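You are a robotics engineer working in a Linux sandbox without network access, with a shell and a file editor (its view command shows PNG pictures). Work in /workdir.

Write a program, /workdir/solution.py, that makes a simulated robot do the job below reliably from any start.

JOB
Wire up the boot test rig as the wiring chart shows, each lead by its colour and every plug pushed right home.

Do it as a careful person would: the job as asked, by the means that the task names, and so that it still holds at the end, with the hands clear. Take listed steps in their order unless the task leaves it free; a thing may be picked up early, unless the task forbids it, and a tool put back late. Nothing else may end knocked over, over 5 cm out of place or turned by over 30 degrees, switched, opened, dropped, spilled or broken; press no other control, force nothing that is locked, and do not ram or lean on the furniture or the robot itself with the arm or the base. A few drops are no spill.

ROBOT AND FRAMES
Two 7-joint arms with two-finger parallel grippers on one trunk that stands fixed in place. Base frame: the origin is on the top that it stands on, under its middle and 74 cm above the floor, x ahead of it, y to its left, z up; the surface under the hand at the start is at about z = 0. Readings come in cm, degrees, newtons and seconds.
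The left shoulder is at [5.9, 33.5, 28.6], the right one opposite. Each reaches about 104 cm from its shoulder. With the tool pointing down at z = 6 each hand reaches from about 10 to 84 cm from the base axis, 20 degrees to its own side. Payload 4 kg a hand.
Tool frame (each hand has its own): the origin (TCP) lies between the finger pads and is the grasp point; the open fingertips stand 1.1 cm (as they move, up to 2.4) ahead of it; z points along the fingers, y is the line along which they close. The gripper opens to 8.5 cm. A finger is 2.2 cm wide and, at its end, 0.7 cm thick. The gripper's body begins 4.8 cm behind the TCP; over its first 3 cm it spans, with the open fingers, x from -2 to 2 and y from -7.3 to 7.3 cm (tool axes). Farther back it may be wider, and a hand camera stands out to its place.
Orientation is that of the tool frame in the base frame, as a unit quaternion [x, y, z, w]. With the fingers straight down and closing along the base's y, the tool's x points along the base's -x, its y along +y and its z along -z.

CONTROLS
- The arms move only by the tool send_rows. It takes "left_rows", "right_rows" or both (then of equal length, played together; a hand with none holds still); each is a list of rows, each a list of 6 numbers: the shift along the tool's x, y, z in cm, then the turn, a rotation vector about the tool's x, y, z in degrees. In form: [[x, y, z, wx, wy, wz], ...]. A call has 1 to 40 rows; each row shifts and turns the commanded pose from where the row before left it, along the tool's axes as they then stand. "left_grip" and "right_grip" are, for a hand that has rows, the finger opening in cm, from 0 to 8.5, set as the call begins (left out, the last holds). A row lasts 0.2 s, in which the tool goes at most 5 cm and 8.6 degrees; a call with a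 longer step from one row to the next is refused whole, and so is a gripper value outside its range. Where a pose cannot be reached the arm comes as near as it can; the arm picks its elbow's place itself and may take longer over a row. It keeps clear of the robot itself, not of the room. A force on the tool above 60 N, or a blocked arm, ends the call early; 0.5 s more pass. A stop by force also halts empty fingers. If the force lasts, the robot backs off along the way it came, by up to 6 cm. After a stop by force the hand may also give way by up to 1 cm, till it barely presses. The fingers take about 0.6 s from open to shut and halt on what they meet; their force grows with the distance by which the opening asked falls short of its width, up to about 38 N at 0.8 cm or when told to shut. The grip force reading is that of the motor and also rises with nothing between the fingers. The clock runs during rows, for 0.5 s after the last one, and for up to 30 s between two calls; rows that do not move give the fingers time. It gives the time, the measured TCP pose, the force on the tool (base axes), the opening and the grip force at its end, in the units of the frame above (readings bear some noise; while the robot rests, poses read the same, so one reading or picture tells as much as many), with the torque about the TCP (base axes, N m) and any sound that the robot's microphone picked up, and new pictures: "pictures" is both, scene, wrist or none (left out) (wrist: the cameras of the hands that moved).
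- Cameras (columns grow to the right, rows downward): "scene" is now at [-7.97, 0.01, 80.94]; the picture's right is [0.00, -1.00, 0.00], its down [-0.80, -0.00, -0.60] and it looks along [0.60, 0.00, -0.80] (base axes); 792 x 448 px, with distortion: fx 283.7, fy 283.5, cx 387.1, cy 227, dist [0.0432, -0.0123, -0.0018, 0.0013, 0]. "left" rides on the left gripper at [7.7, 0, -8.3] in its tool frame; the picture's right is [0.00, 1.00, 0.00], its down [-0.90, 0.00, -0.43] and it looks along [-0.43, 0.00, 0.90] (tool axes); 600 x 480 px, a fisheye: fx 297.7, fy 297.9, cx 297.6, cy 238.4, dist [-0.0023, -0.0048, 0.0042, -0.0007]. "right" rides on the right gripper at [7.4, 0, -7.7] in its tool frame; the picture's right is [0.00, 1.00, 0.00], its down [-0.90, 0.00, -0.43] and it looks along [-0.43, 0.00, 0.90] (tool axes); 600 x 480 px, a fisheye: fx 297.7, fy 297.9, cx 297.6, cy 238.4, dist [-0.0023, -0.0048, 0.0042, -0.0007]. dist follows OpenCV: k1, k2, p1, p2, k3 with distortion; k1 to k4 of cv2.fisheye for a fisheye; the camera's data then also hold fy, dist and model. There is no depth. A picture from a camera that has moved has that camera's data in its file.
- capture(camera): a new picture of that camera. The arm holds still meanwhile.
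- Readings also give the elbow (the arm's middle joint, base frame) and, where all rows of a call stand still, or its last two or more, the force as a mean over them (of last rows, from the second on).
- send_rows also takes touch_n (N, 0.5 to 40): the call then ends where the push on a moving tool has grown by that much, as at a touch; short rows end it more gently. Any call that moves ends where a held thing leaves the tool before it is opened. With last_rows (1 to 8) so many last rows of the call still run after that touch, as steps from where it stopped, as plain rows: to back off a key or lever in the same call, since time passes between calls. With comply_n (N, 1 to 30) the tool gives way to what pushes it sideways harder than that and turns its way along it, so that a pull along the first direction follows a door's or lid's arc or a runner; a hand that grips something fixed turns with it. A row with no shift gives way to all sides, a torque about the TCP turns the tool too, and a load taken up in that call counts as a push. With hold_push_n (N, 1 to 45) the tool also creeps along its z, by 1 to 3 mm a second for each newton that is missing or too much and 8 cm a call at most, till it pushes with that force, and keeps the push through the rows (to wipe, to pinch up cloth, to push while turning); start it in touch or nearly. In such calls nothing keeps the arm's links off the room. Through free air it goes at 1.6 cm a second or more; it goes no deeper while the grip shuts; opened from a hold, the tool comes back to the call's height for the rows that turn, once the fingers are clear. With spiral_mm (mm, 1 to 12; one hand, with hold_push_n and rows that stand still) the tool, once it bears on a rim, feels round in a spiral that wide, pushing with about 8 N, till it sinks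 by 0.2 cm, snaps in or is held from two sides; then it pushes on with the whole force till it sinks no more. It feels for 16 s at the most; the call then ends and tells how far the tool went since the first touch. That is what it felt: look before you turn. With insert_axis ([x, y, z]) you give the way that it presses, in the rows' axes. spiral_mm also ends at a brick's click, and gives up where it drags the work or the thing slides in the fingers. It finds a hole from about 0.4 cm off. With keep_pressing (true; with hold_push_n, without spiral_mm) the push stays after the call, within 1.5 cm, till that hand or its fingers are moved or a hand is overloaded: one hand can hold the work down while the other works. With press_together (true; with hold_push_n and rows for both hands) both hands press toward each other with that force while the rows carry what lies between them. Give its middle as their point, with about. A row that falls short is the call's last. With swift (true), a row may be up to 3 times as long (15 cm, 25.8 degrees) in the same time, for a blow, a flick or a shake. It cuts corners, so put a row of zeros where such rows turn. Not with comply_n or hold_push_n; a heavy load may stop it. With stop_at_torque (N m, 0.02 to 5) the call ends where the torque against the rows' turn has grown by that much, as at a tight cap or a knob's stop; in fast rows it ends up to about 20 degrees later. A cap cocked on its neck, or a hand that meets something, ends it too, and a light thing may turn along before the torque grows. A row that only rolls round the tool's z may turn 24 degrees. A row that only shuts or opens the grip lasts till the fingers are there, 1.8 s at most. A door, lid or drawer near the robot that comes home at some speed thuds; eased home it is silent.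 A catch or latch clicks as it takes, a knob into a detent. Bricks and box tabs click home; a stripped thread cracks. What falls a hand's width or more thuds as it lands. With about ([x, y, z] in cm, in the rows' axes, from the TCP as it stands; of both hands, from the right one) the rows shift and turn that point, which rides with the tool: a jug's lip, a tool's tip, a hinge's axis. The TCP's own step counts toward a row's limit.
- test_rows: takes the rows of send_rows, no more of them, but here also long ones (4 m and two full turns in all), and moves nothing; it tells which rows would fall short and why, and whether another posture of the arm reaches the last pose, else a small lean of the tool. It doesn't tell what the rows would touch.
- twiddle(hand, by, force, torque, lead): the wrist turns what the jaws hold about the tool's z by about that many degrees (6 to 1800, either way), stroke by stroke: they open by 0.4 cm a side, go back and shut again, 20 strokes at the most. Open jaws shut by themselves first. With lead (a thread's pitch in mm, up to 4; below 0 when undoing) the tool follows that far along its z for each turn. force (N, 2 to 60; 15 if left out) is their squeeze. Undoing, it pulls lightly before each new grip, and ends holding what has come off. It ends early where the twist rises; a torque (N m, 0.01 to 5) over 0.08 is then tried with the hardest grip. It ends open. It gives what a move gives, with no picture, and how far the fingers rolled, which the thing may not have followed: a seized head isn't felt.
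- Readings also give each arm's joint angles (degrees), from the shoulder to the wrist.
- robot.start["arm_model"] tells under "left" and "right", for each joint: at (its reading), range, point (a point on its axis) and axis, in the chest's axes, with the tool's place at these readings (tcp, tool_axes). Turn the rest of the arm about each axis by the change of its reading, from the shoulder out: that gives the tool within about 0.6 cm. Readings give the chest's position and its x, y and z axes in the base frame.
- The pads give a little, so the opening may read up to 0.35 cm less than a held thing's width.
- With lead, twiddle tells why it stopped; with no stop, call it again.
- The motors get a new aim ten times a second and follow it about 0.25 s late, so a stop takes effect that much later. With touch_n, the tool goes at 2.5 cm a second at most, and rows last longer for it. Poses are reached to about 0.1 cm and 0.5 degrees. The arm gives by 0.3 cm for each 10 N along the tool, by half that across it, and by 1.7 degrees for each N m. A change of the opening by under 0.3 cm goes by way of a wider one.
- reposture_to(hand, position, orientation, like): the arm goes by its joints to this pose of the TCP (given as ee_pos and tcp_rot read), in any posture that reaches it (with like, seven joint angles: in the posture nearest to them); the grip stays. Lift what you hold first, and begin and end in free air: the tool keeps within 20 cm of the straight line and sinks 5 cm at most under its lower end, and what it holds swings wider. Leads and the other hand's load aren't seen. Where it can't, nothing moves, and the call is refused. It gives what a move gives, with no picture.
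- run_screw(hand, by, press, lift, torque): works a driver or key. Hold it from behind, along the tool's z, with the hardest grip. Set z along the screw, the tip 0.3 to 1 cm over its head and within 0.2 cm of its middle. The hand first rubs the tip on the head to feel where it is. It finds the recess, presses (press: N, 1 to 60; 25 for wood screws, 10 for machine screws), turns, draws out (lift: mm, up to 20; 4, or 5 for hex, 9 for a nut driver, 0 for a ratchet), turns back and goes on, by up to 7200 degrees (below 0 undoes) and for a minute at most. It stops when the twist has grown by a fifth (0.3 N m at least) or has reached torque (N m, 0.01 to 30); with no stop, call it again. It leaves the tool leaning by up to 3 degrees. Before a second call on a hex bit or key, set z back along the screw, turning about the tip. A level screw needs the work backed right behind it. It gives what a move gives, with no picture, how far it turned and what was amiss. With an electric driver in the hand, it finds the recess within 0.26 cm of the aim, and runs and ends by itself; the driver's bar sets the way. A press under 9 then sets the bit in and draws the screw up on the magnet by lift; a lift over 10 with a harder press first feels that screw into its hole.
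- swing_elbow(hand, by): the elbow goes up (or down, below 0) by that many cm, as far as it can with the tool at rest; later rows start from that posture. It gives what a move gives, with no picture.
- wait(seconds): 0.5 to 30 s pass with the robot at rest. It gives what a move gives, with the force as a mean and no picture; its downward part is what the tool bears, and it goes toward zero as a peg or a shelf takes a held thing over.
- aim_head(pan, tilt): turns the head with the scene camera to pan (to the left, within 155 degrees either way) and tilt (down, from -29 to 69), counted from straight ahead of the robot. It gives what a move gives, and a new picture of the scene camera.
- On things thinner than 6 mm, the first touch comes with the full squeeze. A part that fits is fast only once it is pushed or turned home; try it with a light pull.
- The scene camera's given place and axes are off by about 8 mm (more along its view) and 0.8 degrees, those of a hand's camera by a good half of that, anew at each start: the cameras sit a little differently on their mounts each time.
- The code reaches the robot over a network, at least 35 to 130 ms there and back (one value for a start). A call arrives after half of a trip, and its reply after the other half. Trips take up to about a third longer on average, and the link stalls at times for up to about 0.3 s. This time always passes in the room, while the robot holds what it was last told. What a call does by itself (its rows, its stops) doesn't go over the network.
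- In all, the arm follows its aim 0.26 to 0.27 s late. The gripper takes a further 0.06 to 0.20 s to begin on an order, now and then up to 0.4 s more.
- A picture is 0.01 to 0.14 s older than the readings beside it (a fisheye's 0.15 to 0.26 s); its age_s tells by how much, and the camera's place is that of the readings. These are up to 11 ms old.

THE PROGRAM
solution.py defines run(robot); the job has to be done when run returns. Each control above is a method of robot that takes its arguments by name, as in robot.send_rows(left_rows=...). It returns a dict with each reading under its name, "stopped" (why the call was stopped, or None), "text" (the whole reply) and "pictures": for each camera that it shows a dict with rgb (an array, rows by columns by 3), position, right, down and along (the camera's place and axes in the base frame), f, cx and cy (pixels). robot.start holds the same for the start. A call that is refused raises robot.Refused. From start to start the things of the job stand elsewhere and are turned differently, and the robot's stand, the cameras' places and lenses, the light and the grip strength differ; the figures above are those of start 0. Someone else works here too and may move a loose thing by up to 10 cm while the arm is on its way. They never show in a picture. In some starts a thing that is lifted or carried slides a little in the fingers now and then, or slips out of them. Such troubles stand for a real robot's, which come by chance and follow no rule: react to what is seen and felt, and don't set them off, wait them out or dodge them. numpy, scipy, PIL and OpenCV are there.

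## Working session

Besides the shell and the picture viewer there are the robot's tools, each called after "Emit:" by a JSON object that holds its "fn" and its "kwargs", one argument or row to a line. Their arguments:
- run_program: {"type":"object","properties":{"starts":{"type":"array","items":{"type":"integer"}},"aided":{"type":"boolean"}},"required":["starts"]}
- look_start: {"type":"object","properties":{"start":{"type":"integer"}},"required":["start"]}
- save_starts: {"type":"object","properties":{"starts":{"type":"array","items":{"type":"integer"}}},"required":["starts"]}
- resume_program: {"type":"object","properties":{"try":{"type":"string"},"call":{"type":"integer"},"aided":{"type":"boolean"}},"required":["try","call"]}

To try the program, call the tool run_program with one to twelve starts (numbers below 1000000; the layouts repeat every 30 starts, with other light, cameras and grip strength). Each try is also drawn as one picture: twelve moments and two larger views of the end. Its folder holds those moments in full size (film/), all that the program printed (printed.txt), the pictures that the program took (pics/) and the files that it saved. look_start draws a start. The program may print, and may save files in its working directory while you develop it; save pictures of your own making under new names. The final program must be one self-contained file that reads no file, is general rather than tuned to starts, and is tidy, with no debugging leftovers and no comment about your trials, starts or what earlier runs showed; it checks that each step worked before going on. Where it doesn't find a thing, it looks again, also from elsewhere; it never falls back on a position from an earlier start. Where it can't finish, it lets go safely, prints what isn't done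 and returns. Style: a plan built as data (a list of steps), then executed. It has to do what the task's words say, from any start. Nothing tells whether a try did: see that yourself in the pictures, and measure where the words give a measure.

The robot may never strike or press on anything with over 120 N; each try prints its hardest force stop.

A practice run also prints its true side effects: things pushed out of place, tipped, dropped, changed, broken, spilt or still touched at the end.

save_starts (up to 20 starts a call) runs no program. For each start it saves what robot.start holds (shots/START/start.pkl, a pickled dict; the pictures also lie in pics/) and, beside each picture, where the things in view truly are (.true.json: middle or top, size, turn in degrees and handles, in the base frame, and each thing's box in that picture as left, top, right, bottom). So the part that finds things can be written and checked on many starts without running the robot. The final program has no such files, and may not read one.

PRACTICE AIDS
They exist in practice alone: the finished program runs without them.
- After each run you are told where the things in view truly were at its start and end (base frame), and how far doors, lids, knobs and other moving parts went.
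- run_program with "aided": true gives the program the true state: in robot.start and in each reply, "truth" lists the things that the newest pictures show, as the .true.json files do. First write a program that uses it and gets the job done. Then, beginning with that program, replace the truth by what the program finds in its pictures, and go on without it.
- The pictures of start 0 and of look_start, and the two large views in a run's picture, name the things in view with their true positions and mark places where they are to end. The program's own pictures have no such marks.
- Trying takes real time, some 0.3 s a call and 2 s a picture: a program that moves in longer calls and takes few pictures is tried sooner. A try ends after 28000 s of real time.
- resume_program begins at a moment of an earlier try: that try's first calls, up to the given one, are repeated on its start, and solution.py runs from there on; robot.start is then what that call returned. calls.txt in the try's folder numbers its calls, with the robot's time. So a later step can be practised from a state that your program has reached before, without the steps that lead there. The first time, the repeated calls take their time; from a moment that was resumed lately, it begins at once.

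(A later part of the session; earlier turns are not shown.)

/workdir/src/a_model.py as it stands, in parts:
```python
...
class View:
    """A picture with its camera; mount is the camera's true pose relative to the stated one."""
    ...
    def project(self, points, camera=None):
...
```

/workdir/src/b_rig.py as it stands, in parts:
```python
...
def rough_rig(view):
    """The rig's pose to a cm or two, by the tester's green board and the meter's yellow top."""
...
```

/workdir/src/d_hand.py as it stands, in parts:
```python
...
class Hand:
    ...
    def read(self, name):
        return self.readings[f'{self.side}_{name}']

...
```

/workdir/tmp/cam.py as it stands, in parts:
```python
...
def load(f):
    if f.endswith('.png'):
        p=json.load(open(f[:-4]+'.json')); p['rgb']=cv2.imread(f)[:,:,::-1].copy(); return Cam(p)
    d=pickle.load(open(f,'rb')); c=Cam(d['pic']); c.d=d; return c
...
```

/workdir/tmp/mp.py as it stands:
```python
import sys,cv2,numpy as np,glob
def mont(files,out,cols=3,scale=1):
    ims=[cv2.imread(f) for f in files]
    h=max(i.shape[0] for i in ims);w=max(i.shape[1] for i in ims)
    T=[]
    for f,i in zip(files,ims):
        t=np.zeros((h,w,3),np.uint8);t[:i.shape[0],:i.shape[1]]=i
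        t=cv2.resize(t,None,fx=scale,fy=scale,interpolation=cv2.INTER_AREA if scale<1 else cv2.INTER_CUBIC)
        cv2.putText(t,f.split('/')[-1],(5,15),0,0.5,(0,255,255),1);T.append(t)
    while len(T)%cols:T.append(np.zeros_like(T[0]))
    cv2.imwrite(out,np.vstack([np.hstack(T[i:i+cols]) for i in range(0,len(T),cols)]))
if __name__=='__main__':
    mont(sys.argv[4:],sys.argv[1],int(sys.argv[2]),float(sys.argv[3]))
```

```bash
cd /workdir; grep -v "every row" runs/009_start7/printed.txt | cut -c1-260 | sed 's/hand would fall short: //; s/(1 is at the shoulder)//; s/another posture of the arm reaches the last pose/OTHER/' | head -150; grep -c "every row" runs/009_start7/printed.txt
```

```text
left [-16.2, 6.8, -21.1, 63.9, 2.4, 109.6, 176.1] [10.3, 34.98, 70.78]
right [123.8, -27.6, 75.9, 66.1, 30.4, 117.6, 145.6] [17.07, -48.14, 66.15]
left 0 20 -42 -40 12 0.2 left row 1, 2 (row 1: the arm would meet the other arm; short by 13.2 cm and 7.0 degrees; no clear posture reaches the last pose from here; it does with the tool turned by [-22.0, 19.0, -6.0] degrees about the ba
left 0 20 -34 -40 0 3.2 left row 1, 2 (row 1: the arm would meet the other arm; short by 5.3 cm and 3.0 degrees; no clear posture reaches the last pose from here; it does with the tool turned by [-11.0, 10.0, 0.0] degrees about the base 
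left 0 20 -34 -40 12 8.1 left row 1, 2 (row 1: the arm would meet the other arm; short by 5.6 cm and 3.0 degrees; no clear posture reaches the last pose from here; it does with the tool turned by [-11.0, 9.0, -3.0] degrees about the base
left 0 20 -34 0 0 3.2 left row 1, 2 (row 1: the arm would meet the other arm; short by 8.5 cm and 0.0 degrees; no clear posture reaches the last pose from here; it does with the tool turned by [-11.0, 11.0, 0.0] degrees about the base ax
left 0 20 -34 0 12 4.2 left row 1, 2 (row 1: the arm would meet the other arm; short by 10.7 cm and 1.0 degrees; no clear posture reaches the last pose from here; it does with the tool turned by [-21.0, 21.0, -4.0] degrees about the base
left 0 20 -34 40 0 3.2 left row 1, 2 (row 1: the arm would meet the other arm; short by 10.1 cm and 5.0 degrees; no clear posture reaches the last pose from here; it does with the tool turned by [-15.0, 1.0, 0.0] degrees about the base a
left 0 20 -34 40 12 -0.0 left row 1, 2 (row 1: the arm would meet the other arm; short by 12.4 cm and 6.0 degrees; no clear posture reaches the last pose from here; it does with the tool turned by [-10.0, 11.0, 0.0] degrees about the bas
left 0 20 -26 0 0 11.0 left row 1, 2 (row 1: the arm would meet the other arm; short by 1.5 cm and 0.0 degrees; OTHER)
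left 0 20 -26 0 12 12.2 left row 1, 2 (row 1: the arm would meet the other arm; short by 3.7 cm and 1.0 degrees; no clear posture reaches the last pose from here; it does with the tool turned by [-15.0, 0.0, -3.0] degrees about the base 
left 0 20 -26 40 0 11.0 left row 1, 2 (row 1: the arm would meet the other arm; short by 3.4 cm and 2.0 degrees; OTHER)
left 0 20 -26 40 12 7.9 left row 1, 2 (row 1: the arm would meet the other arm; short by 5.7 cm and 4.0 degrees; no clear posture reaches the last pose from here; it does with the tool turned by [-10.0, 11.0, 0.0] degrees about the base 
left 0 20 16 40 12 -1.2 left row 2 (row 2: the arm would meet the robot's body; short by 1.8 cm and 0.0 degrees; OTHER)
left 0 27 -42 -40 12 -1.0 left row 1, 2 (row 1: joint 4 at its end ; short by 1.9 cm and 1.0 degrees; OTHER)
left 0 27 -34 0 12 3.1 left row 1, 2 (row 1: the arm would meet the other arm; short by 2.0 cm and 0.0 degrees; no clear posture reaches the last pose from here; it does with the tool turned by [-15.0, 0.0, -3.0] degrees about the base a
left 0 27 -34 40 12 -1.2 left row 1, 2 (row 1: joint 4 at its end ; short by 2.0 cm and 1.0 degrees; OTHER)
left 0 27 16 0 12 -1.9 left row 2 (row 2: joint 4 at its end ; short by 2.9 cm and 0.0 degrees; no clear posture reaches the last pose from here; it does with the tool turned by [-10.0, 11.0, -2.0] degrees about the
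left 0 34 -34 -40 0 -0.9 left row 1, 2 (row 1: the arm would meet the other arm; short by 14.0 cm and 7.0 degrees; OTHER)
left 0 34 -34 0 0 -0.9 left row 1, 2 (row 1: the arm would meet the other arm; short by 13.7 cm and 0.0 degrees; OTHER)
left 0 34 -34 40 0 -0.9 left row 1, 2 (row 1: the arm would meet the other arm; short by 13.7 cm and 7.0 degrees; OTHER)
left 0 34 26 0 12 -1.9 left row 2 (row 2: joint 4 at its end ; short by 1.8 cm and 0.0 degrees; no clear posture reaches the last pose from here; it does with the tool turned by [-10.0, 11.0, -2.0] degrees about the
left 0 41 -34 -40 12 2.1 left row 1, 2 (row 1: the arm would meet the other arm; short by 8.4 cm and 5.0 degrees; OTHER)
left 0 41 -34 0 12 -1.1 left row 1, 2 (row 1: the arm would meet the other arm; short by 13.9 cm and 3.0 degrees; OTHER)
left 0 41 -26 -40 0 3.1 left row 1 (row 1: the arm would meet the other arm; short by 4.9 cm and 3.0 degrees; OTHER)
left 0 41 -26 0 0 3.1 left row 1 (row 1: the arm would meet the other arm; short by 4.9 cm and 0.0 degrees; OTHER)
left 0 41 -26 40 0 3.1 left row 1 (row 1: the arm would meet the other arm; short by 4.9 cm and 3.0 degrees; OTHER)
left 0 41 -26 40 12 1.8 left row 1, 2 (row 1: the arm would meet the other arm; short by 7.4 cm and 5.0 degrees; OTHER)
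left 180 27 0 40 0 14.8 left row 1, 2 (row 1: joint 6, 7 at its end ; short by 4.6 cm and 13.0 degrees; OTHER)
left 180 27 16 40 0 2.7 left row 1, 2 (row 1: joint 6, 7 at its end ; short by 2.8 cm and 10.0 degrees; OTHER)
left 180 27 42 40 0 -1.9 left row 1, 2 (row 1: joint 6, 7 at its end ; short by 19.1 cm and 71.0 degrees; OTHER)
left 180 34 0 40 0 18.9 left row 1, 2 (row 1: joint 6, 7 at its end ; short by 10.2 cm and 31.0 degrees; OTHER)
left 180 34 16 40 0 8.3 left row 1, 2 (row 1: joint 6, 7 at its end ; short by 10.3 cm and 38.0 degrees; OTHER)
left 180 34 26 40 0 4.3 left row 1, 2 (row 1: joint 6, 7 at its end ; short by 13.1 cm and 52.0 degrees; OTHER)
left 180 34 34 40 0 3.3 left row 1, 2 (row 1: joint 6, 7 at its end ; short by 16.4 cm and 66.0 degrees; OTHER)
left 180 34 42 40 0 4.6 left row 1, 2 (row 1: joint 6, 7 at its end ; short by 19.8 cm and 77.0 degrees; OTHER)
left 180 41 0 40 0 23.6 left row 1, 2 (row 1: joint 6, 7 at its end ; short by 15.1 cm and 45.0 degrees; OTHER)
left 180 41 16 40 0 14.3 left row 1, 2 (row 1: joint 6, 7 at its end ; short by 14.7 cm and 54.0 degrees; OTHER)
left 180 41 26 40 0 11.0 left row 1, 2 (row 1: joint 6, 7 at its end ; short by 16.3 cm and 66.0 degrees; OTHER)
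left 180 41 34 40 0 10.2 left row 1, 2 (row 1: joint 6, 7 at its end ; short by 18.1 cm and 75.0 degrees; OTHER)
left 180 41 42 40 0 11.2 left row 1, 2 (row 1: joint 6, 7 at its end ; short by 20.9 cm and 83.0 degrees; OTHER)
right 0 20 26 -40 0 11.7 right row 1, 2 (row 1: joint 1 at its end ; short by 34.0 cm and 20.0 degrees; OTHER)
right 0 20 26 -40 12 8.6 right row 1, 2 (row 1: the arm would meet the other arm; short by 3.0 cm and 2.0 degrees; no clear posture reaches the last pose from here; it does with the tool turned by [-1.0, 15.0, -2.0] degrees about the bas
right 0 20 26 0 0 11.7 right row 1, 2 (row 1: joint 1 at its end ; short by 34.0 cm and 0.0 degrees; OTHER)
right 0 20 26 0 12 12.9 right row 1, 2 (row 1: the arm would meet the robot's body; short by 2.2 cm and 0.0 degrees; no clear posture reaches the last pose from here; it does with the tool turned by [-10.0, 11.0, -2.0] degrees about the 
right 0 20 26 40 0 11.7 right row 1, 2 (row 1: joint 1 at its end ; short by 34.1 cm and 20.0 degrees; OTHER)
right 0 20 34 -40 0 3.9 right row 1, 2 (row 1: joint 1 at its end ; short by 42.2 cm and 22.0 degrees; OTHER)
right 0 20 34 -40 12 0.7 right row 1, 2 (row 1: the arm would meet the other arm; short by 8.4 cm and 5.0 degrees; no clear posture reaches the last pose from here; it does with the tool turned by [10.0, 11.0, 0.0] degrees about the base
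right 0 20 34 0 0 3.9 right row 1, 2 (row 1: joint 1 at its end ; short by 42.2 cm and 0.0 degrees; no clear posture reaches the last pose from here; it does with the tool turned by [11.0, 11.0, 0.0] degrees about t
right 0 20 34 0 12 5.0 right row 1, 2 (row 1: the arm would meet the other arm; short by 7.8 cm and 1.0 degrees; no clear posture reaches the last pose from here; it does with the tool turned by [21.0, 21.0, 4.0] degrees about the base a
right 0 20 34 40 0 3.9 right row 1, 2 (row 1: joint 1 at its end ; short by 42.2 cm and 22.0 degrees; OTHER)
right 0 20 34 40 12 8.9 right row 1, 2 (row 1: the arm would meet the other arm; short by 3.6 cm and 2.0 degrees; no clear posture reaches the last pose from here; it does with the tool turned by [1.0, 15.0, 2.0] degrees about the base a
right 0 20 42 40 12 1.0 right row 1, 2 (row 1: the arm would meet the other arm; short by 9.0 cm and 4.0 degrees; no clear posture reaches the last pose from here; it does with the tool turned by [11.0, 9.0, 3.0] degrees about the base a
right 0 27 -42 -40 0 -2.0 right row 2 (row 2: joint 3, 4 at its end ; short by 3.0 cm and 0.0 degrees; OTHER)
right 0 27 -42 0 0 -2.0 right row 2 (row 2: joint 4, 7 at its end ; short by 3.3 cm and 0.0 degrees; OTHER)
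right 0 27 -42 40 0 -2.0 right row 2 (row 2: joint 4 at its end ; short by 5.2 cm and 0.0 degrees; OTHER)
right 0 27 16 -40 0 19.1 right row 1, 2 (row 1: joint 1 at its end ; short by 23.1 cm and 15.0 degrees; OTHER)
right 0 27 16 0 0 19.1 right row 1, 2 (row 1: joint 1 at its end ; short by 23.1 cm and 0.0 degrees; OTHER)
right 0 27 16 40 0 19.1 right row 1, 2 (row 1: joint 1 at its end ; short by 23.1 cm and 15.0 degrees; OTHER)
right 0 27 26 -40 0 9.8 right row 1, 2 (row 1: joint 1 at its end ; short by 33.7 cm and 19.0 degrees; OTHER)
right 0 27 26 -40 12 7.3 right row 1, 2 (row 1: joint 1 at its end ; short by 35.3 cm and 22.0 degrees; OTHER)
right 0 27 26 0 0 9.8 right row 1, 2 (row 1: joint 1 at its end ; short by 33.7 cm and 0.0 degrees; OTHER)
right 0 27 26 0 12 11.7 right row 1, 2 (row 1: joint 1 at its end ; short by 33.4 cm and 6.0 degrees; OTHER)
right 0 27 26 40 0 9.8 right row 1, 2 (row 1: joint 1 at its end ; short by 33.6 cm and 20.0 degrees; OTHER)
right 0 27 26 40 12 15.3 right row 1, 2 (row 1: joint 1 at its end ; short by 31.2 cm and 19.0 degrees; OTHER)
right 0 27 34 -40 0 2.2 right row 1, 2 (row 1: joint 1 at its end ; short by 41.9 cm and 22.0 degrees; OTHER)
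right 0 27 34 -40 12 -0.5 right row 1, 2 (row 1: joint 1 at its end ; short by 43.2 cm and 23.0 degrees; OTHER)
right 0 27 34 0 0 2.2 right row 1, 2 (row 1: joint 1 at its end ; short by 41.9 cm and 0.0 degrees; OTHER)
right 0 27 34 0 12 3.9 right row 1, 2 (row 1: joint 1 at its end ; short by 41.5 cm and 7.0 degrees; OTHER)
right 0 27 34 40 0 2.2 right row 1, 2 (row 1: joint 1 at its end ; short by 41.9 cm and 22.0 degrees; OTHER)
right 0 27 34 40 12 7.6 right row 1, 2 (row 1: joint 1 at its end ; short by 39.7 cm and 22.0 degrees; OTHER)
right 0 27 42 40 12 -0.2 right row 1, 2 (row 1: joint 1 at its end ; short by 48.0 cm and 24.0 degrees; OTHER)
right 0 34 -42 -40 12 -1.5 right row 2 (row 2: joint 3, 4 at its end ; short by 1.8 cm and 0.0 degrees; OTHER)
right 0 34 -42 0 12 -1.6 right row 2 (row 2: joint 3, 4 at its end ; short by 1.2 cm and 0.0 degrees; OTHER)
right 0 34 -34 -40 12 -1.8 right row 2 (row 2: joint 1, 4 at its end ; short by 2.2 cm and 0.0 degrees; OTHER)
right 0 34 -26 40 12 -1.9 right row 2 (row 2: joint 4, 7 at its end ; short by 2.2 cm and 0.0 degrees; OTHER)
right 0 34 0 -40 0 18.1 right row 1, 2 (row 1: joint 1 at its end ; short by 5.2 cm and 4.0 degrees; OTHER)
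right 0 34 0 0 0 18.1 right row 1, 2 (row 1: joint 1 at its end ; short by 4.9 cm and 1.0 degrees; OTHER)
right 0 34 0 40 0 18.1 right row 1, 2 (row 1: joint 1 at its end ; short by 5.2 cm and 4.0 degrees; OTHER)
right 0 34 16 -40 0 16.0 right row 1, 2 (row 1: joint 1 at its end ; short by 23.0 cm and 15.0 degrees; OTHER)
right 0 34 16 -40 12 14.6 right row 1, 2 (row 1: joint 1 at its end ; short by 25.3 cm and 17.0 degrees; OTHER)
right 0 34 16 0 0 16.0 right row 1, 2 (row 1: joint 1 at its end ; short by 23.0 cm and 0.0 degrees; OTHER)
right 0 34 16 0 12 19.0 right row 1, 2 (row 1: joint 1 at its end ; short by 22.8 cm and 5.0 degrees; OTHER)
right 0 34 16 40 0 16.0 right row 1, 2 (row 1: joint 1 at its end ; short by 22.9 cm and 15.0 degrees; OTHER)
right 0 34 16 40 12 22.1 right row 1, 2 (row 1: joint 1 at its end ; short by 20.1 cm and 14.0 degrees; OTHER)
right 0 34 26 -40 0 7.2 right row 1, 2 (row 1: joint 1 at its end ; short by 33.7 cm and 20.0 degrees; OTHER)
right 0 34 26 -40 12 5.3 right row 1, 2 (row 1: joint 1 at its end ; short by 35.2 cm and 22.0 degrees; OTHER)
right 0 34 26 0 0 7.2 right row 1, 2 (row 1: joint 1 at its end ; short by 33.7 cm and 0.0 degrees; OTHER)
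right 0 34 26 0 12 9.7 right row 1, 2 (row 1: joint 1 at its end ; short by 33.2 cm and 6.0 degrees; OTHER)
right 0 34 26 40 0 7.2 right row 1, 2 (row 1: joint 1 at its end ; short by 33.5 cm and 20.0 degrees; OTHER)
right 0 34 26 40 12 13.0 right row 1, 2 (row 1: joint 1 at its end ; short by 31.1 cm and 19.0 degrees; OTHER)
right 0 34 34 -40 0 -0.1 right row 1, 2 (row 1: joint 1 at its end ; short by 42.1 cm and 22.0 degrees; OTHER)
right 0 34 34 0 0 -0.1 right row 1, 2 (row 1: joint 1 at its end ; short by 42.1 cm and 0.0 degrees; OTHER)
right 0 34 34 0 12 2.1 right row 1, 2 (row 1: joint 1 at its end ; short by 41.5 cm and 6.0 degrees; OTHER)
right 0 34 34 40 0 -0.1 right row 1, 2 (row 1: joint 1 at its end ; short by 42.1 cm and 22.0 degrees; OTHER)
right 0 34 34 40 12 5.5 right row 1, 2 (row 1: joint 1 at its end ; short by 39.6 cm and 22.0 degrees; OTHER)
right 0 41 0 -40 0 22.9 right row 1, 2 (row 1: joint 1 at its end ; short by 4.5 cm and 4.0 degrees; OTHER)
right 0 41 0 -40 12 22.5 right row 1, 2 (row 1: joint 1 at its end ; short by 9.0 cm and 8.0 degrees; OTHER)
right 0 41 0 0 0 22.9 right row 1, 2 (row 1: joint 1 at its end ; short by 4.6 cm and 0.0 degrees; OTHER)
right 0 41 0 0 12 18.4 right row 1, 2 (row 1: joint 1 at its end ; short by 5.2 cm and 1.0 degrees; OTHER)
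right 0 41 0 40 0 22.9 right row 1, 2 (row 1: joint 1 at its end ; short by 4.5 cm and 4.0 degrees; OTHER)
right 0 41 0 40 12 16.4 right row 2 (row 2: joint 1 at its end ; short by 11.4 cm and 0.0 degrees; OTHER)
right 0 41 16 -40 0 12.3 right row 1, 2 (row 1: joint 1 at its end ; short by 23.5 cm and 15.0 degrees; OTHER)
right 0 41 16 -40 12 11.5 right row 1, 2 (row 1: joint 1 at its end ; short by 25.6 cm and 18.0 degrees; OTHER)
right 0 41 16 0 0 12.3 right row 1, 2 (row 1: joint 1 at its end ; short by 23.4 cm and 1.0 degrees; OTHER)
right 0 41 16 0 12 15.8 right row 1, 2 (row 1: joint 1 at its end ; short by 23.0 cm and 5.0 degrees; OTHER)
right 0 41 16 40 0 12.3 right row 1, 2 (row 1: joint 1 at its end ; short by 23.4 cm and 16.0 degrees; OTHER)
right 0 41 16 40 12 18.5 right row 1, 2 (row 1: joint 1 at its end ; short by 20.2 cm and 14.0 degrees; OTHER)
right 0 41 26 -40 0 3.9 right row 1, 2 (row 1: joint 1 at its end ; short by 34.4 cm and 20.0 degrees; OTHER)
right 0 41 26 -40 12 2.6 right row 1, 2 (row 1: joint 1 at its end ; short by 35.7 cm and 22.0 degrees; OTHER)
right 0 41 26 0 0 3.9 right row 1, 2 (row 1: joint 1 at its end ; short by 34.4 cm and 0.0 degrees; OTHER)
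right 0 41 26 0 12 7.0 right row 1, 2 (row 1: joint 1 at its end ; short by 33.5 cm and 6.0 degrees; OTHER)
right 0 41 26 40 0 3.9 right row 1, 2 (row 1: joint 1 at its end ; short by 34.4 cm and 21.0 degrees; OTHER)
right 0 41 26 40 12 10.0 right row 1, 2 (row 1: joint 1 at its end ; short by 31.4 cm and 20.0 degrees; OTHER)
right 0 41 34 0 12 -0.3 right row 1, 2 (row 1: joint 1 at its end ; short by 42.0 cm and 6.0 degrees; OTHER)
right 0 41 34 40 12 2.9 right row 1, 2 (row 1: joint 1 at its end ; short by 40.3 cm and 22.0 degrees; OTHER)
right 180 20 0 -40 0 10.8 right row 1, 2 (row 1: joint 1, 7 at its end ; short by 10.4 cm and 29.0 degrees; OTHER)
right 180 27 -42 -40 0 -2.0 right row 1, 2 (row 1: joint 6, 7 at its end ; short by 19.2 cm and 71.0 degrees; OTHER)
right 180 27 -42 0 0 -2.0 right row 2 (row 2: joint 4 at its end ; short by 2.8 cm and 0.0 degrees; OTHER)
right 180 27 -42 40 0 -2.0 right row 2 (row 2: joint 3, 4 at its end ; short by 2.3 cm and 0.0 degrees; OTHER)
right 180 27 -16 -40 0 2.0 right row 1, 2 (row 1: joint 1, 6, 7 at its end ; short by 2.9 cm and 10.0 degrees; OTHER)
right 180 27 0 -40 0 14.0 right row 1, 2 (row 1: joint 1, 7 at its end ; short by 10.5 cm and 31.0 degrees; OTHER)
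right 180 34 -42 -40 0 4.4 right row 1, 2 (row 1: joint 6, 7 at its end ; short by 19.8 cm and 77.0 degrees; OTHER)
right 180 34 -34 -40 0 3.0 right row 1, 2 (row 1: joint 6, 7 at its end ; short by 16.3 cm and 66.0 degrees; OTHER)
right 180 34 -26 -40 0 3.8 right row 1, 2 (row 1: joint 6, 7 at its end ; short by 13.1 cm and 52.0 degrees; OTHER)
right 180 34 -16 -40 0 7.6 right row 1, 2 (row 1: joint 6, 7 at its end ; short by 10.4 cm and 38.0 degrees; OTHER)
right 180 34 0 -40 0 18.1 right row 1, 2 (row 1: joint 1, 7 at its end ; short by 11.9 cm and 35.0 degrees; OTHER)
right 180 34 0 0 0 18.1 right row 1, 2 (row 1: joint 1 at its end ; short by 5.2 cm and 19.0 degrees; OTHER)
right 180 34 0 40 0 18.1 right row 1, 2 (row 1: joint 1 at its end ; short by 5.0 cm and 14.0 degrees; OTHER)
right 180 41 -42 -40 0 11.0 right row 1, 2 (row 1: joint 6, 7 at its end ; short by 21.0 cm and 83.0 degrees; OTHER)
right 180 41 -34 -40 0 9.9 right row 1, 2 (row 1: joint 6, 7 at its end ; short by 18.1 cm and 75.0 degrees; OTHER)
right 180 41 -26 -40 0 10.5 right row 1, 2 (row 1: joint 6, 7 at its end ; short by 16.3 cm and 66.0 degrees; OTHER)
right 180 41 -16 -40 0 13.7 right row 1, 2 (row 1: joint 6, 7 at its end ; short by 14.7 cm and 54.0 degrees; OTHER)
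right 180 41 0 -40 0 22.9 right row 1, 2 (row 1: joint 6, 7 at its end ; short by 15.1 cm and 45.0 degrees; OTHER)
right 180 41 0 0 0 22.9 right row 1, 2 (row 1: joint 1 at its end ; short by 4.6 cm and 18.0 degrees; OTHER)
right 180 41 0 40 0 22.9 right row 1, 2 (row 1: joint 1 at its end ; short by 4.6 cm and 13.0 degrees; OTHER)
MOVE left 34 20 0 12 err 0.15 0.5 [-3.6, 0.8, -35.0, 125.3, 9.9, 44.3, 142.5] [5.94, 33.63, 70.79] None ["left joints allow a turn about the tool's z of"]
MOVE left 34 0 0 12 err 0.24 0.5 [27.0, 22.3, -39.5, 102.9, 29.4, 57.6, 100.2] [20.08, 26.63, 67.6] None ["left joints allow a turn about the tool's z of"]
MOVE left 34 -20 0 12 err 0.11 0.1 [51.5, 44.3, -34.7, 64.9, 36.3, 76.4, 93.6] [24.58, 10.52, 58.8] None ["left joints allow a turn about the tool's z of"]
MOVE left 27 -26 33 12 err 0.18 0.1 [67.6, 53.9, -26.0, 42.3, 31.4, 92.6, 62.1] [19.19, 1.73, 53.46] None ["left joints allow a turn about the tool's z of"]
MOVE left 27 -26 -33 12 err 0.14 0.5 [55.8, 46.3, -41.0, 64.0, 40.0, 73.3, 118.0] [23.43, 8.54, 57.95] None ["left joints allow a turn about the tool's z of"]
MOVE left 34 0 0 12 err 0.04 0.3 [28.0, 21.9, -38.3, 103.1, 28.8, 57.2, 100.9] [19.82, 26.53, 68.08] None ["left joints allow a turn about the tool's z of"]
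MOVE left 34 20 0 12 err 0.1 0.1 [-5.2, 0.4, -35.5, 125.3, 8.8, 44.3, 144.0] [5.91, 33.55, 70.57] None ["left joints allow a turn about the tool's z of"]
MOVE left 34 30 0 0 err 0.09 0.2 [-17.2, 3.9, -24.1, 120.8, 1.8, 55.6, 172.1] [8.34, 34.26, 70.66] None ["left joints allow a turn about the tool's z of"]
MOVE left 34 30 -30 0 err 0.13 0.5 [-61.5, 20.4, -84.5, 119.4, 23.8, 60.9, 175.2] [11.96, 45.92, 68.15] None ["left joints allow a turn about the tool's z of"]
MOVE left 34 30 30 0 err 0.07 0.3 [-55.3, 11.6, -69.9, 119.6, 13.2, 57.3, 128.4] [9.52, 39.92, 69.73] None ["left joints allow a turn about the tool's z of"]
MOVE left 34 0 0 12 err 0.19 0.2 [16.1, 28.2, -58.3, 102.9, 40.0, 63.1, 90.5] [24.84, 28.68, 65.75] None ["left joints allow a turn about the tool's z of"]
PARK [-50.1, 18.9, -81.2, 63.2, 20.2, 112.2, 157.4] [13.26, 43.96, 68.59]
MOVE right 34 20 0 12 err 0.15 0.2 [122.8, -18.3, 77.4, 127.7, 34.1, 52.4, 115.2] [13.38, -42.81, 68.74] None ["right joints allow a turn about the tool's z of"]
MOVE right 34 0 0 12 err 0.18 0.2 [86.1, 20.0, 39.0, 105.0, -4.0, 51.4, 132.7] [7.5, -18.46, 67.89] None ["right joints allow a turn about the tool's z of"]
246
```

```bash
cd /workdir; cat > tmp/lay.py <<'EOF'
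import json,glob,pickle,numpy as np
def truth(s):
    items={}
    for f in sorted(glob.glob(f'shots/{s}/**/*.true.json',recursive=True)):
        d=json.load(open(f))
        d=d if isinstance(d,list) else d.get('things',d)
        for t in d: items[(t['name'],tuple(t.get('centre',t.get('middle',[]))))]=t
    return list(items.values())
if __name__=='__main__':
    import sys
    exec(open('src/a_model.py').read()); exec(open('src/b_rig.py').read())
    print(glob.glob('shots/0/**/*',recursive=True))
    for s in range(30):
        st=pickle.load(open(f'shots/{s}/start.pkl','rb'))
        r=rough_rig(View(st['pictures']['scene']))
        T=truth(s)
        print(s, r.place[:2], ' '.join(f"{t['name'].split()[0][:3]}{t['name'].split()[1][0]}({t['centre'][0]:.0f},{t['centre'][1]:.0f},{t['yaw']+90:.0f})" for t in T if 'plug' in t['name']), st['head pan, tilt'])
        print('     ', st['left_ee_pos'], st['right_ee_pos'], np.round(st['left_joint angles']), np.round(st['right_joint angles']), st['right_elbow'][1], st['chest position'])
EOF
python tmp/lay.py
```

```text
['shots/0/start.pkl', 'shots/0/pics', 'shots/0/pics/000_scene.png', 'shots/0/pics/000_left.json', 'shots/0/pics/000_left.png', 'shots/0/pics/000_scene.json', 'shots/0/pics/000_scene.true.json', 'shots/0/pics/000_right.true.json', 'shots/0/pics/000_right.png', 'shots/0/pics/000_left.true.json', 'shots/0/pics/000_right.json']
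0 [45.75  0.5 ] blab(36,33,13) blab(38,24,13) redb(39,13,0) redb(39,4,0) blus(33,-2,9) bluw(35,-11,9) whis(38,-18,-2) whiw(38,-26,-2) [0.1, 53.2]
      [43.1, 15.98, 32.52] [49.73, -21.96, 28.2] [-10.  20. -48.  86.  15.  81. 141.] [-22.  32. -59.  84.  28.  80. 141.] -41.7 [-0.01, -0.01, 28.57]
1 [45.5  1. ] blab(29,32,35) blab(34,24,35) redb(40,8,-30) redb(35,1,-30) blus(38,-9,-23) bluw(35,-17,-23) whis(27,-24,31) whiw(32,-31,31) [4.2, 61.1]
      [35.11, 13.5, 38.23] [41.96, -18.83, 36.87] [ 11.   6. -25.  87.   3.  88. 143.] [-14.  15. -47.  83.  11.  87. 148.] -36.01 [0.01, 0.02, 28.56]
2 [34.5 -3.5] blab(30,25,-5) blab(29,16,-5) redb(25,10,-8) redb(24,1,-8) blus(21,-6,3) bluw(22,-15,3) whis(27,-26,14) whiw(30,-34,14) [-2.6, 68.8]
      [53.68, 8.55, 32.87] [35.5, -29.22, 36.57] [ 12.  35. -31.  58.  17.  91. 142.] [111. -31.  66.  99.  28.  94. 133.] -52.54 [-0.0, -0.01, 28.58]
3 [44.75  1.5 ] blab(34,27,7) blab(36,18,7) redb(37,13,8) redb(38,4,8) blus(40,-8,8) bluw(41,-17,8) whis(25,-26,34) whiw(30,-33,34) [-4.1, 60.7]
      [43.09, 16.06, 30.32] [41.68, -19.41, 34.69] [-17.  25. -61.  89.  22.  79. 134.] [-17.  15. -48.  87.  11.  83. 148.] -36.86 [0.0, 0.01, 28.59]
4 [45.25  1.5 ] blab(40,27,-36) blab(35,20,-36) redb(41,10,-22) redb(38,2,-22) blus(37,-2,-14) bluw(34,-11,-14) whis(36,-26,-14) whiw(34,-34,-14) [-6.7, 60.3]
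      [36.18, 10.31, 35.19] [46.61, -27.99, 35.95] [ 20.  10. -21.  88.   4.  83. 139.] [-39.  30. -78.  80.  30.  92. 144.] -46.78 [-0.01, -0.0, 28.58]
5 [47.25  0.25] blab(31,32,8) blab(33,23,8) redb(38,6,-17) redb(35,-3,-17) blus(26,-1,26) bluw(30,-10,26) whis(38,-30,1) whiw(39,-39,1) [6.9, 62.9]
      [44.08, 13.08, 32.82] [39.35, -23.83, 36.86] [  4.  20. -34.  82.  11.  82. 142.] [-46.  27. -92.  89.  27.  92. 134.] -46.99 [0.01, -0.02, 28.57]
6 [40.   -5.75] blab(34,31,3) blab(35,22,3) redb(33,12,-9) redb(31,4,-9) blus(26,-9,33) bluw(31,-17,33) whis(29,-30,-10) whiw(27,-39,-10) [-15.4, 64.1]
      [54.16, 4.35, 30.43] [35.69, -28.98, 34.6] [ 23.  37. -17.  56.  10.  88. 143.] [112. -32.  67. 102.  29.  91. 132.] -52.81 [-0.01, 0.0, 28.57]
7 [39.75 -4.  ] blab(34,23,-13) blab(32,14,-13) redb(32,-0,14) redb(34,-9,14) blus(24,-4,-2) bluw(24,-13,-4) whis(28,-27,33) whiw(32,-35,33) [-13.3, 61.9]
      [45.4, 7.23, 36.3] [34.88, -29.93, 34.73] [ 16.  24. -29.  68.  11.  90. 138.] [110. -33.  64. 103.  29.  92. 132.] -53.7 [-0.0, 0.0, 28.58]
8 [40.75 -3.5 ] blab(22,22,-3) blab(22,13,-3) redb(29,0,10) redb(30,-8,10) blus(36,-18,-31) bluw(31,-26,-31) whis(31,-32,-26) whiw(27,-40,-26) [-10.5, 65.0]
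      [53.98, 6.17, 31.35] [37.21, -27.02, 37.36] [ 18.  36. -23.  57.  13.  89. 142.] [117. -28.  72.  95.  27.  94. 134.] -49.69 [0.0, -0.01, 28.57]
9 [40.25  5.25] blab(35,22,-15) blab(33,13,-15) redb(25,14,15) redb(27,5,15) blus(31,-6,-33) bluw(26,-13,-33) whis(27,-19,11) whiw(29,-28,11) [-12.2, 65.8]
      [50.28, 36.0, 35.54] [35.46, -12.54, 37.94] [  31.   23.   55.   77.  -18.   89. -158.] [ 12.   8. -26.  86.   3.  87. 142.] -32.39 [-0.03, 0.01, 28.58]
10 [36. 11.] blab(32,40,-6) blab(31,31,-6) redb(23,21,21) redb(26,12,22) blus(28,5,-18) bluw(25,-3,-22) whis(27,-18,-35) whiw(22,-26,-35) [-6.8, 67.0]
      [44.37, 46.05, 32.31] [37.6, 1.12, 29.59] [  28.   20.   66.   90.  -19.   82. -140.] [ 47.  22.  -0.  81.   0.  77. 133.] -21.51 [0.0, 0.0, 28.58]
11 [45.5  -4.25] blab(32,22,35) blab(38,15,35) redb(31,9,31) redb(35,1,31) blus(34,-14,-8) bluw(33,-23,-8) whis(28,-30,35) whiw(34,-38,35) [-8.7, 59.7]
      [36.88, 7.57, 38.19] [36.62, -27.87, 35.14] [ 42.  12.   3.  80.  -1.  89. 141.] [113. -28.  72. 100.  26.  89. 136.] -49.95 [-0.0, -0.0, 28.57]
12 [47.5  1. ] blab(37,30,-1) blab(37,21,-1) redb(36,16,18) redb(38,8,18) blus(40,-9,-13) bluw(38,-18,-13) whis(30,-28,12) whiw(32,-37,12) [-7.0, 59.7]
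      [41.91, 18.94, 31.35] [47.23, -26.93, 32.27] [ -7.  14. -36.  92.   8.  77. 150.] [-37.  34. -78.  85.  33.  88. 140.] -47.66 [-0.01, -0.0, 28.58]
13 [47.    4.75] blab(32,32,-16) blab(30,24,-16) redb(38,21,17) redb(40,13,17) blus(33,-2,4) bluw(33,-10,4) whis(25,-13,3) whiw(26,-22,3) [5.7, 62.2]
      [41.94, 18.88, 28.51] [35.93, -11.17, 37.39] [ -9.  16. -39.  96.  10.  72. 148.] [ 16.   9. -24.  85.   4.  87. 140.] -31.87 [-0.0, -0.02, 28.58]
14 [43.5  6.5] blab(36,31,15) blab(39,23,15) redb(37,13,15) redb(39,5,15) blus(32,4,-25) bluw(28,-4,-25) whis(36,-8,-27) whiw(32,-16,-27) [0.5, 60.2]
      [38.31, 25.41, 32.32] [43.3, -15.46, 34.9] [-50.  30. -96.  98.  30.  86. 130.] [ -4.  18. -40.  82.  12.  84. 144.] -34.83 [0.01, 0.01, 28.58]
15 [41.   -8.75] blab(39,28,5) blab(40,19,5) redb(32,-4,-32) redb(27,-12,-32) blus(35,-18,-13) bluw(33,-27,-13) whis(30,-38,-35) whiw(25,-45,-35) [-2.1, 54.6]
      [45.96, -1.79, 38.3] [40.94, -35.76, 29.12] [ 36.  32. -12.  50.   6.  99. 135.] [-128.  -42.  -75.  100.  -40.   92. -124.] -9.91 [0.01, -0.01, 28.59]
16 [47.75 -5.75] blab(34,28,-1) blab(33,19,-1) redb(38,5,9) redb(39,-4,9) blus(32,-4,24) bluw(36,-12,23) whis(31,-25,5) whiw(32,-34,5) [-2.1, 59.9]
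      [45.15, 8.61, 31.3] [37.65, -26.38, 34.81] [ 18.  23. -21.  78.   8.  80. 141.] [120. -30.  74.  99.  29.  90. 132.] -50.33 [0.01, -0.0, 28.57]
17 [33.75  1.5 ] blab(20,25,36) blab(25,18,36) redb(24,5,34) redb(29,-3,34) blus(22,-4,3) bluw(23,-13,3) whis(30,-15,-2) whiw(30,-24,-2) [9.6, 68.8]
      [42.86, 16.63, 27.94] [42.31, -18.0, 31.53] [ -7.  20. -42.  94.  14.  72. 142.] [-12.  17. -46.  90.  13.  78. 145.] -36.11 [-0.01, -0.02, 28.56]
18 [45.75  0.5 ] blab(38,26,5) blab(39,17,5) redb(31,9,7) redb(32,0,7) blus(37,-12,-2) bluw(37,-22,-4) whis(40,-18,-22) whiw(36,-26,-16) [-13.4, 65.7]
      [43.43, 15.11, 30.31] [41.09, -20.68, 36.1] [  8.  17. -23.  89.   7.  76. 148.] [-32.  21. -73.  86.  20.  88. 140.] -41.38 [0.0, -0.01, 28.57]
19 [40.   -4.25] blab(38,30,-33) blab(33,22,-33) redb(34,15,12) redb(36,6,12) blus(28,-5,-28) bluw(24,-13,-28) whis(35,-26,-12) whiw(34,-35,-12) [15.7, 64.7]
      [45.18, 8.59, 31.56] [35.82, -28.82, 37.64] [ 18.  23. -21.  78.   8.  81. 141.] [112. -30.  66.  97.  27.  95. 134.] -51.81 [-0.01, -0.02, 28.58]
20 [44.75  1.5 ] blab(36,32,3) blab(36,23,3) redb(39,17,-17) redb(37,8,-17) blus(37,-9,-37) bluw(31,-16,-37) whis(32,-22,-7) whiw(31,-31,-7) [7.1, 62.1]
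      [42.21, 18.24, 31.89] [42.36, -17.89, 36.96] [  2.  13. -25.  91.   6.  78. 152.] [-15.  17. -51.  81.  13.  88. 144.] -36.7 [0.0, 0.0, 28.58]
21 [46.75  1.  ] blab(28,26,3) blab(28,18,7) redb(37,17,3) redb(37,8,3) blus(32,-7,26) bluw(36,-15,26) whis(28,-19,-6) whiw(27,-28,-6) [-24.0, 62.7]
      [42.62, 17.26, 31.11] [47.79, -25.92, 31.77] [ -2.  16. -34.  90.   9.  77. 148.] [-34.  34. -76.  84.  33.  87. 139.] -46.56 [-0.01, -0.0, 28.58]
22 [42.75  0.75] blab(24,27,13) blab(26,18,13) redb(28,8,32) redb(32,-1,28) blus(41,2,-18) bluw(38,-7,-18) whis(38,-14,0) whiw(38,-23,0) [17.5, 57.6]
      [43.58, 14.67, 34.36] [46.38, -28.36, 28.04] [  8.  16. -24.  82.   6.  83. 148.] [-40.  34. -76.  92.  33.  80. 140.] -48.47 [0.01, 0.01, 28.6]
23 [39.75  6.5 ] blab(29,22,15) blab(31,14,15) redb(31,17,5) redb(32,8,5) blus(35,-4,-29) bluw(30,-12,-29) whis(31,-19,25) whiw(34,-27,25) [22.7, 60.9]
      [45.25, 30.15, 27.84] [43.72, -14.21, 28.44] [-46.  37. -84.  95.  37.  82. 138.] [  0.  21. -37.  90.  13.  74. 141.] -33.61 [0.01, 0.01, 28.56]
24 [46.5  1.5] blab(31,29,30) blab(36,21,28) redb(39,16,-1) redb(38,7,-3) blus(33,-3,30) bluw(38,-11,30) whis(34,-28,31) whiw(39,-35,31) [-8.5, 60.6]
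      [43.62, 14.53, 35.64] [48.87, -23.73, 30.83] [  6.  17. -28.  80.   8.  86. 147.] [-24.  29. -59.  83.  24.  82. 146.] -41.75 [0.0, -0.0, 28.59]
25 [47.   -3.25] blab(27,22,13) blab(29,13,13) redb(35,-0,-23) redb(31,-9,-23) blus(39,-18,-28) bluw(35,-26,-28) whis(35,-33,-20) whiw(32,-41,-20) [-13.9, 63.1]
      [45.57, 6.22, 36.87] [38.62, -25.02, 36.67] [ 23.  24. -19.  66.   8.  91. 140.] [124. -27.  78.  94.  27.  92. 134.] -48.15 [0.01, 0.02, 28.59]
26 [36.5 -5.5] blab(28,23,-28) blab(23,15,-28) redb(28,8,-8) redb(27,-1,-8) blus(30,-13,-30) bluw(26,-21,-30) whis(26,-26,25) whiw(30,-35,25) [4.5, 60.1]
      [45.9, 2.75, 38.29] [36.58, -27.9, 33.57] [ 35.  27.  -4.  58.   2.  96. 142.] [115. -30.  72. 103.  28.  88. 133.] -50.94 [-0.02, 0.01, 28.57]
27 [39.25  1.5 ] blab(24,25,-2) blab(24,16,-2) redb(34,7,7) redb(35,-2,7) blus(24,-6,23) bluw(27,-14,23) whis(29,-28,-30) whiw(25,-36,-30) [-3.9, 62.0]
      [43.21, 15.72, 34.4] [47.58, -26.25, 30.88] [-16.  23. -60.  83.  20.  86. 136.] [-35.  33. -74.  86.  32.  85. 140.] -46.75 [0.01, 0.0, 28.58]
28 [39.  -4.5] blab(32,22,17) blab(35,13,17) redb(34,6,-7) redb(33,-3,-7) blus(31,-17,-7) bluw(29,-26,-6) whis(29,-31,-32) whiw(24,-39,-33) [5.7, 55.9]
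      [54.17, 4.34, 32.28] [40.92, -35.78, 32.52] [ 21.  38. -22.  53.  13.  92. 142.] [114. -39.  75.  98.  38.  93. 140.] -56.44 [0.0, 0.01, 28.56]
29 [45.    5.75] blab(33,32,-23) blab(29,24,-23) redb(40,19,-19) redb(36,10,-19) blus(37,-3,-2) bluw(36,-12,-2) whis(35,-22,-26) whiw(31,-30,-26) [14.6, 66.7]
      [47.79, 25.89, 27.96] [42.86, -16.64, 33.74] [-19.  22. -41.  90.  15.  74. 156.] [-12.  19. -49.  85.  14.  83. 142.] -36.41 [0.02, -0.01, 28.6]
```

```bash
cd /workdir; python tmp/mp.py tmp/m.png 2 1 shots/10/pics/000_scene.png shots/15/pics/000_scene.png shots/21/pics/000_scene.png runs/008_start2/pics/003_scene.png
```

```text
(no output)
```

View /workdir/tmp/m.png

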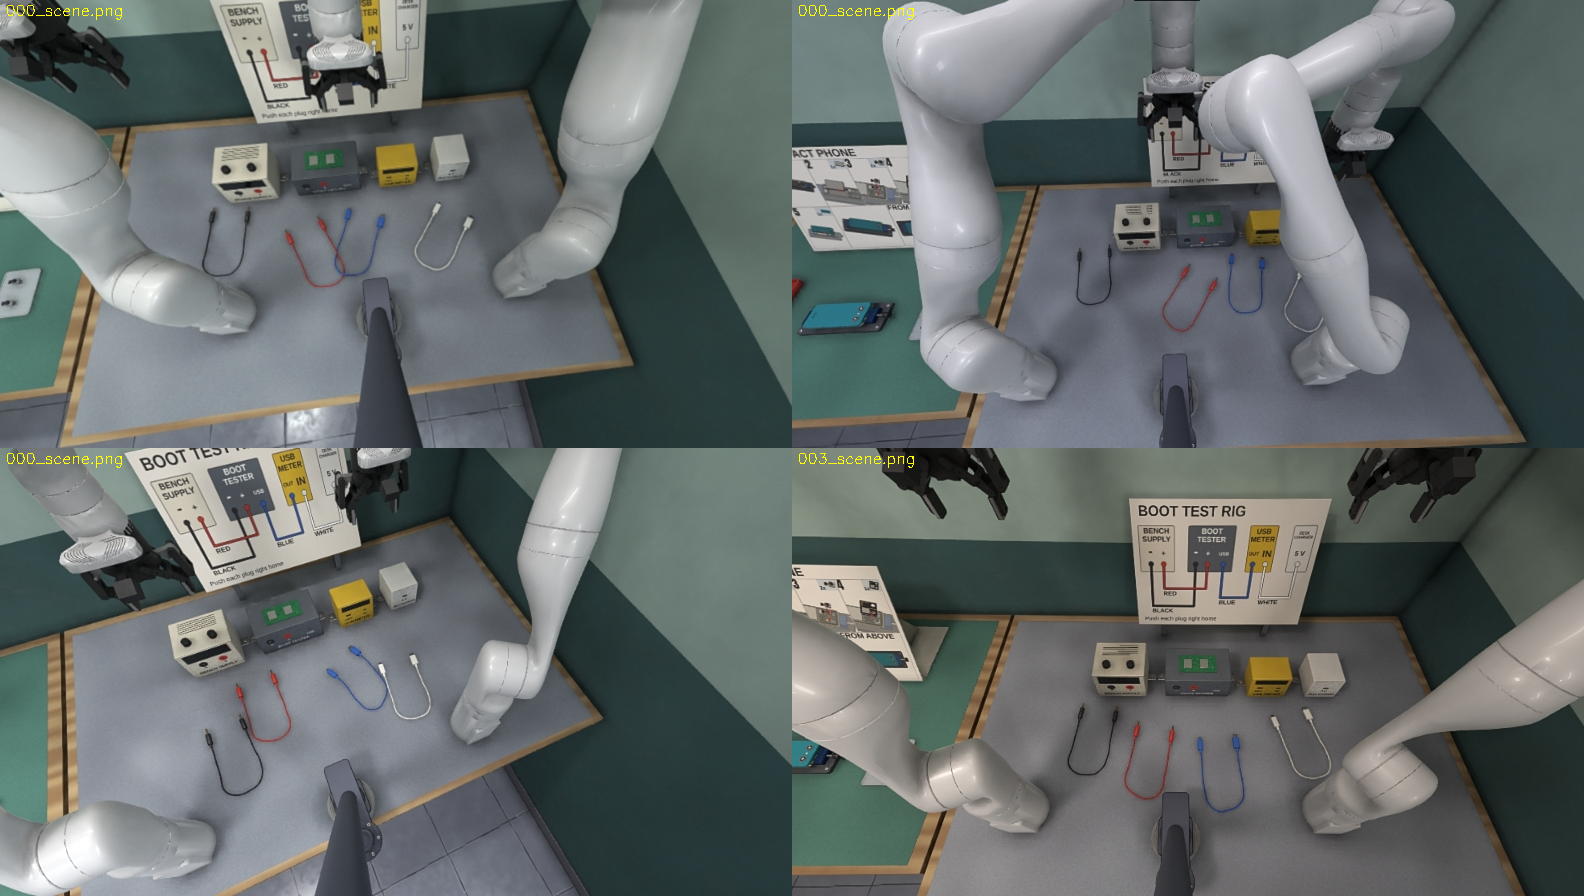

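```bash
cd /workdir; cat > tmp/meas.py <<'EOF'
import json,pickle,numpy as np
exec(open('src/a_model.py').read())
np.set_printoptions(suppress=True,precision=1)
def load(p):
    d=json.load(open(p+'.json')); d['rgb']=cv2.imread(p+'.png')[...,::-1]; d.setdefault('model','pinhole'); return View(d)
def back(v,px,axis,val):
    def f(u):
        p=np.insert(u,axis,val); return v.project(p)-px
    u=least_squares(f,[40,0] if axis==2 else ([0,10] if axis==0 else [40,10])).x
    return np.insert(u,axis,val)
v=load('runs/008_start2/pics/003_scene')
for n,px in [('rear right corner',(1397-792,617-448)),('rear left',(1015-792,617-448)),('right edge near',(1560-792,860-448)),('chart foot',(1165-792,637-448))]:
    print(n,back(v,np.array(px),2,0))
for x in (56,60,64):
    print(x,[back(v,np.array(px),0,x) for px in [(1129-792,499-448),(1331-792,499-448),(1140-792,624-448),(1298-792,624-448)]])
for y in (-68,-70,-72,-75):
    print('dado corner',back(v,np.array((1460-792,542-448)),1,y), back(v,np.array((1580-792,695-448)),1,y))
v=load('shots/10/pics/000_scene')
for n,px in [('rear right corner',(527,92)),('near right',(633,364))]:
    print(n,back(v,np.array(px),2,0))
EOF
python tmp/meas.py
```

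```text
rear right corner [ 62.4 -66.4   0. ]
rear left [62.7 50.4  0. ]
right edge near [ -2.6 -76.6   0. ]
chart foot [55.1  4.1  0. ]
56 [array([56. ,  9.7, 41.6]), array([ 56. , -29.4,  41.3]), array([56. , 11.2,  4.8]), array([ 56. , -34.1,   4.6])]
60 [array([60. , 10.3, 39.2]), array([ 60. , -31.3,  38.8]), array([60. , 11.9,  0.1]), array([ 60. , -36.2,  -0.1])]
64 [array([64. , 10.9, 36.8]), array([ 64. , -33.1,  36.4]), array([64. , 12.6, -4.6]), array([ 64. , -38.3,  -4.8])]
dado corner [ 63.7 -68.   25.2] [ 20.3 -68.   27.5]
dado corner [ 65.8 -70.   23.6] [ 21.1 -70.   25.9]
dado corner [ 67.9 -72.   22. ] [ 22.  -72.   24.4]
dado corner [ 71.1 -75.   19.6] [ 23.2 -75.   22. ]
rear right corner [ 64.7 -54.6   0. ]
near right [-15.7 -54.8   0. ]
```

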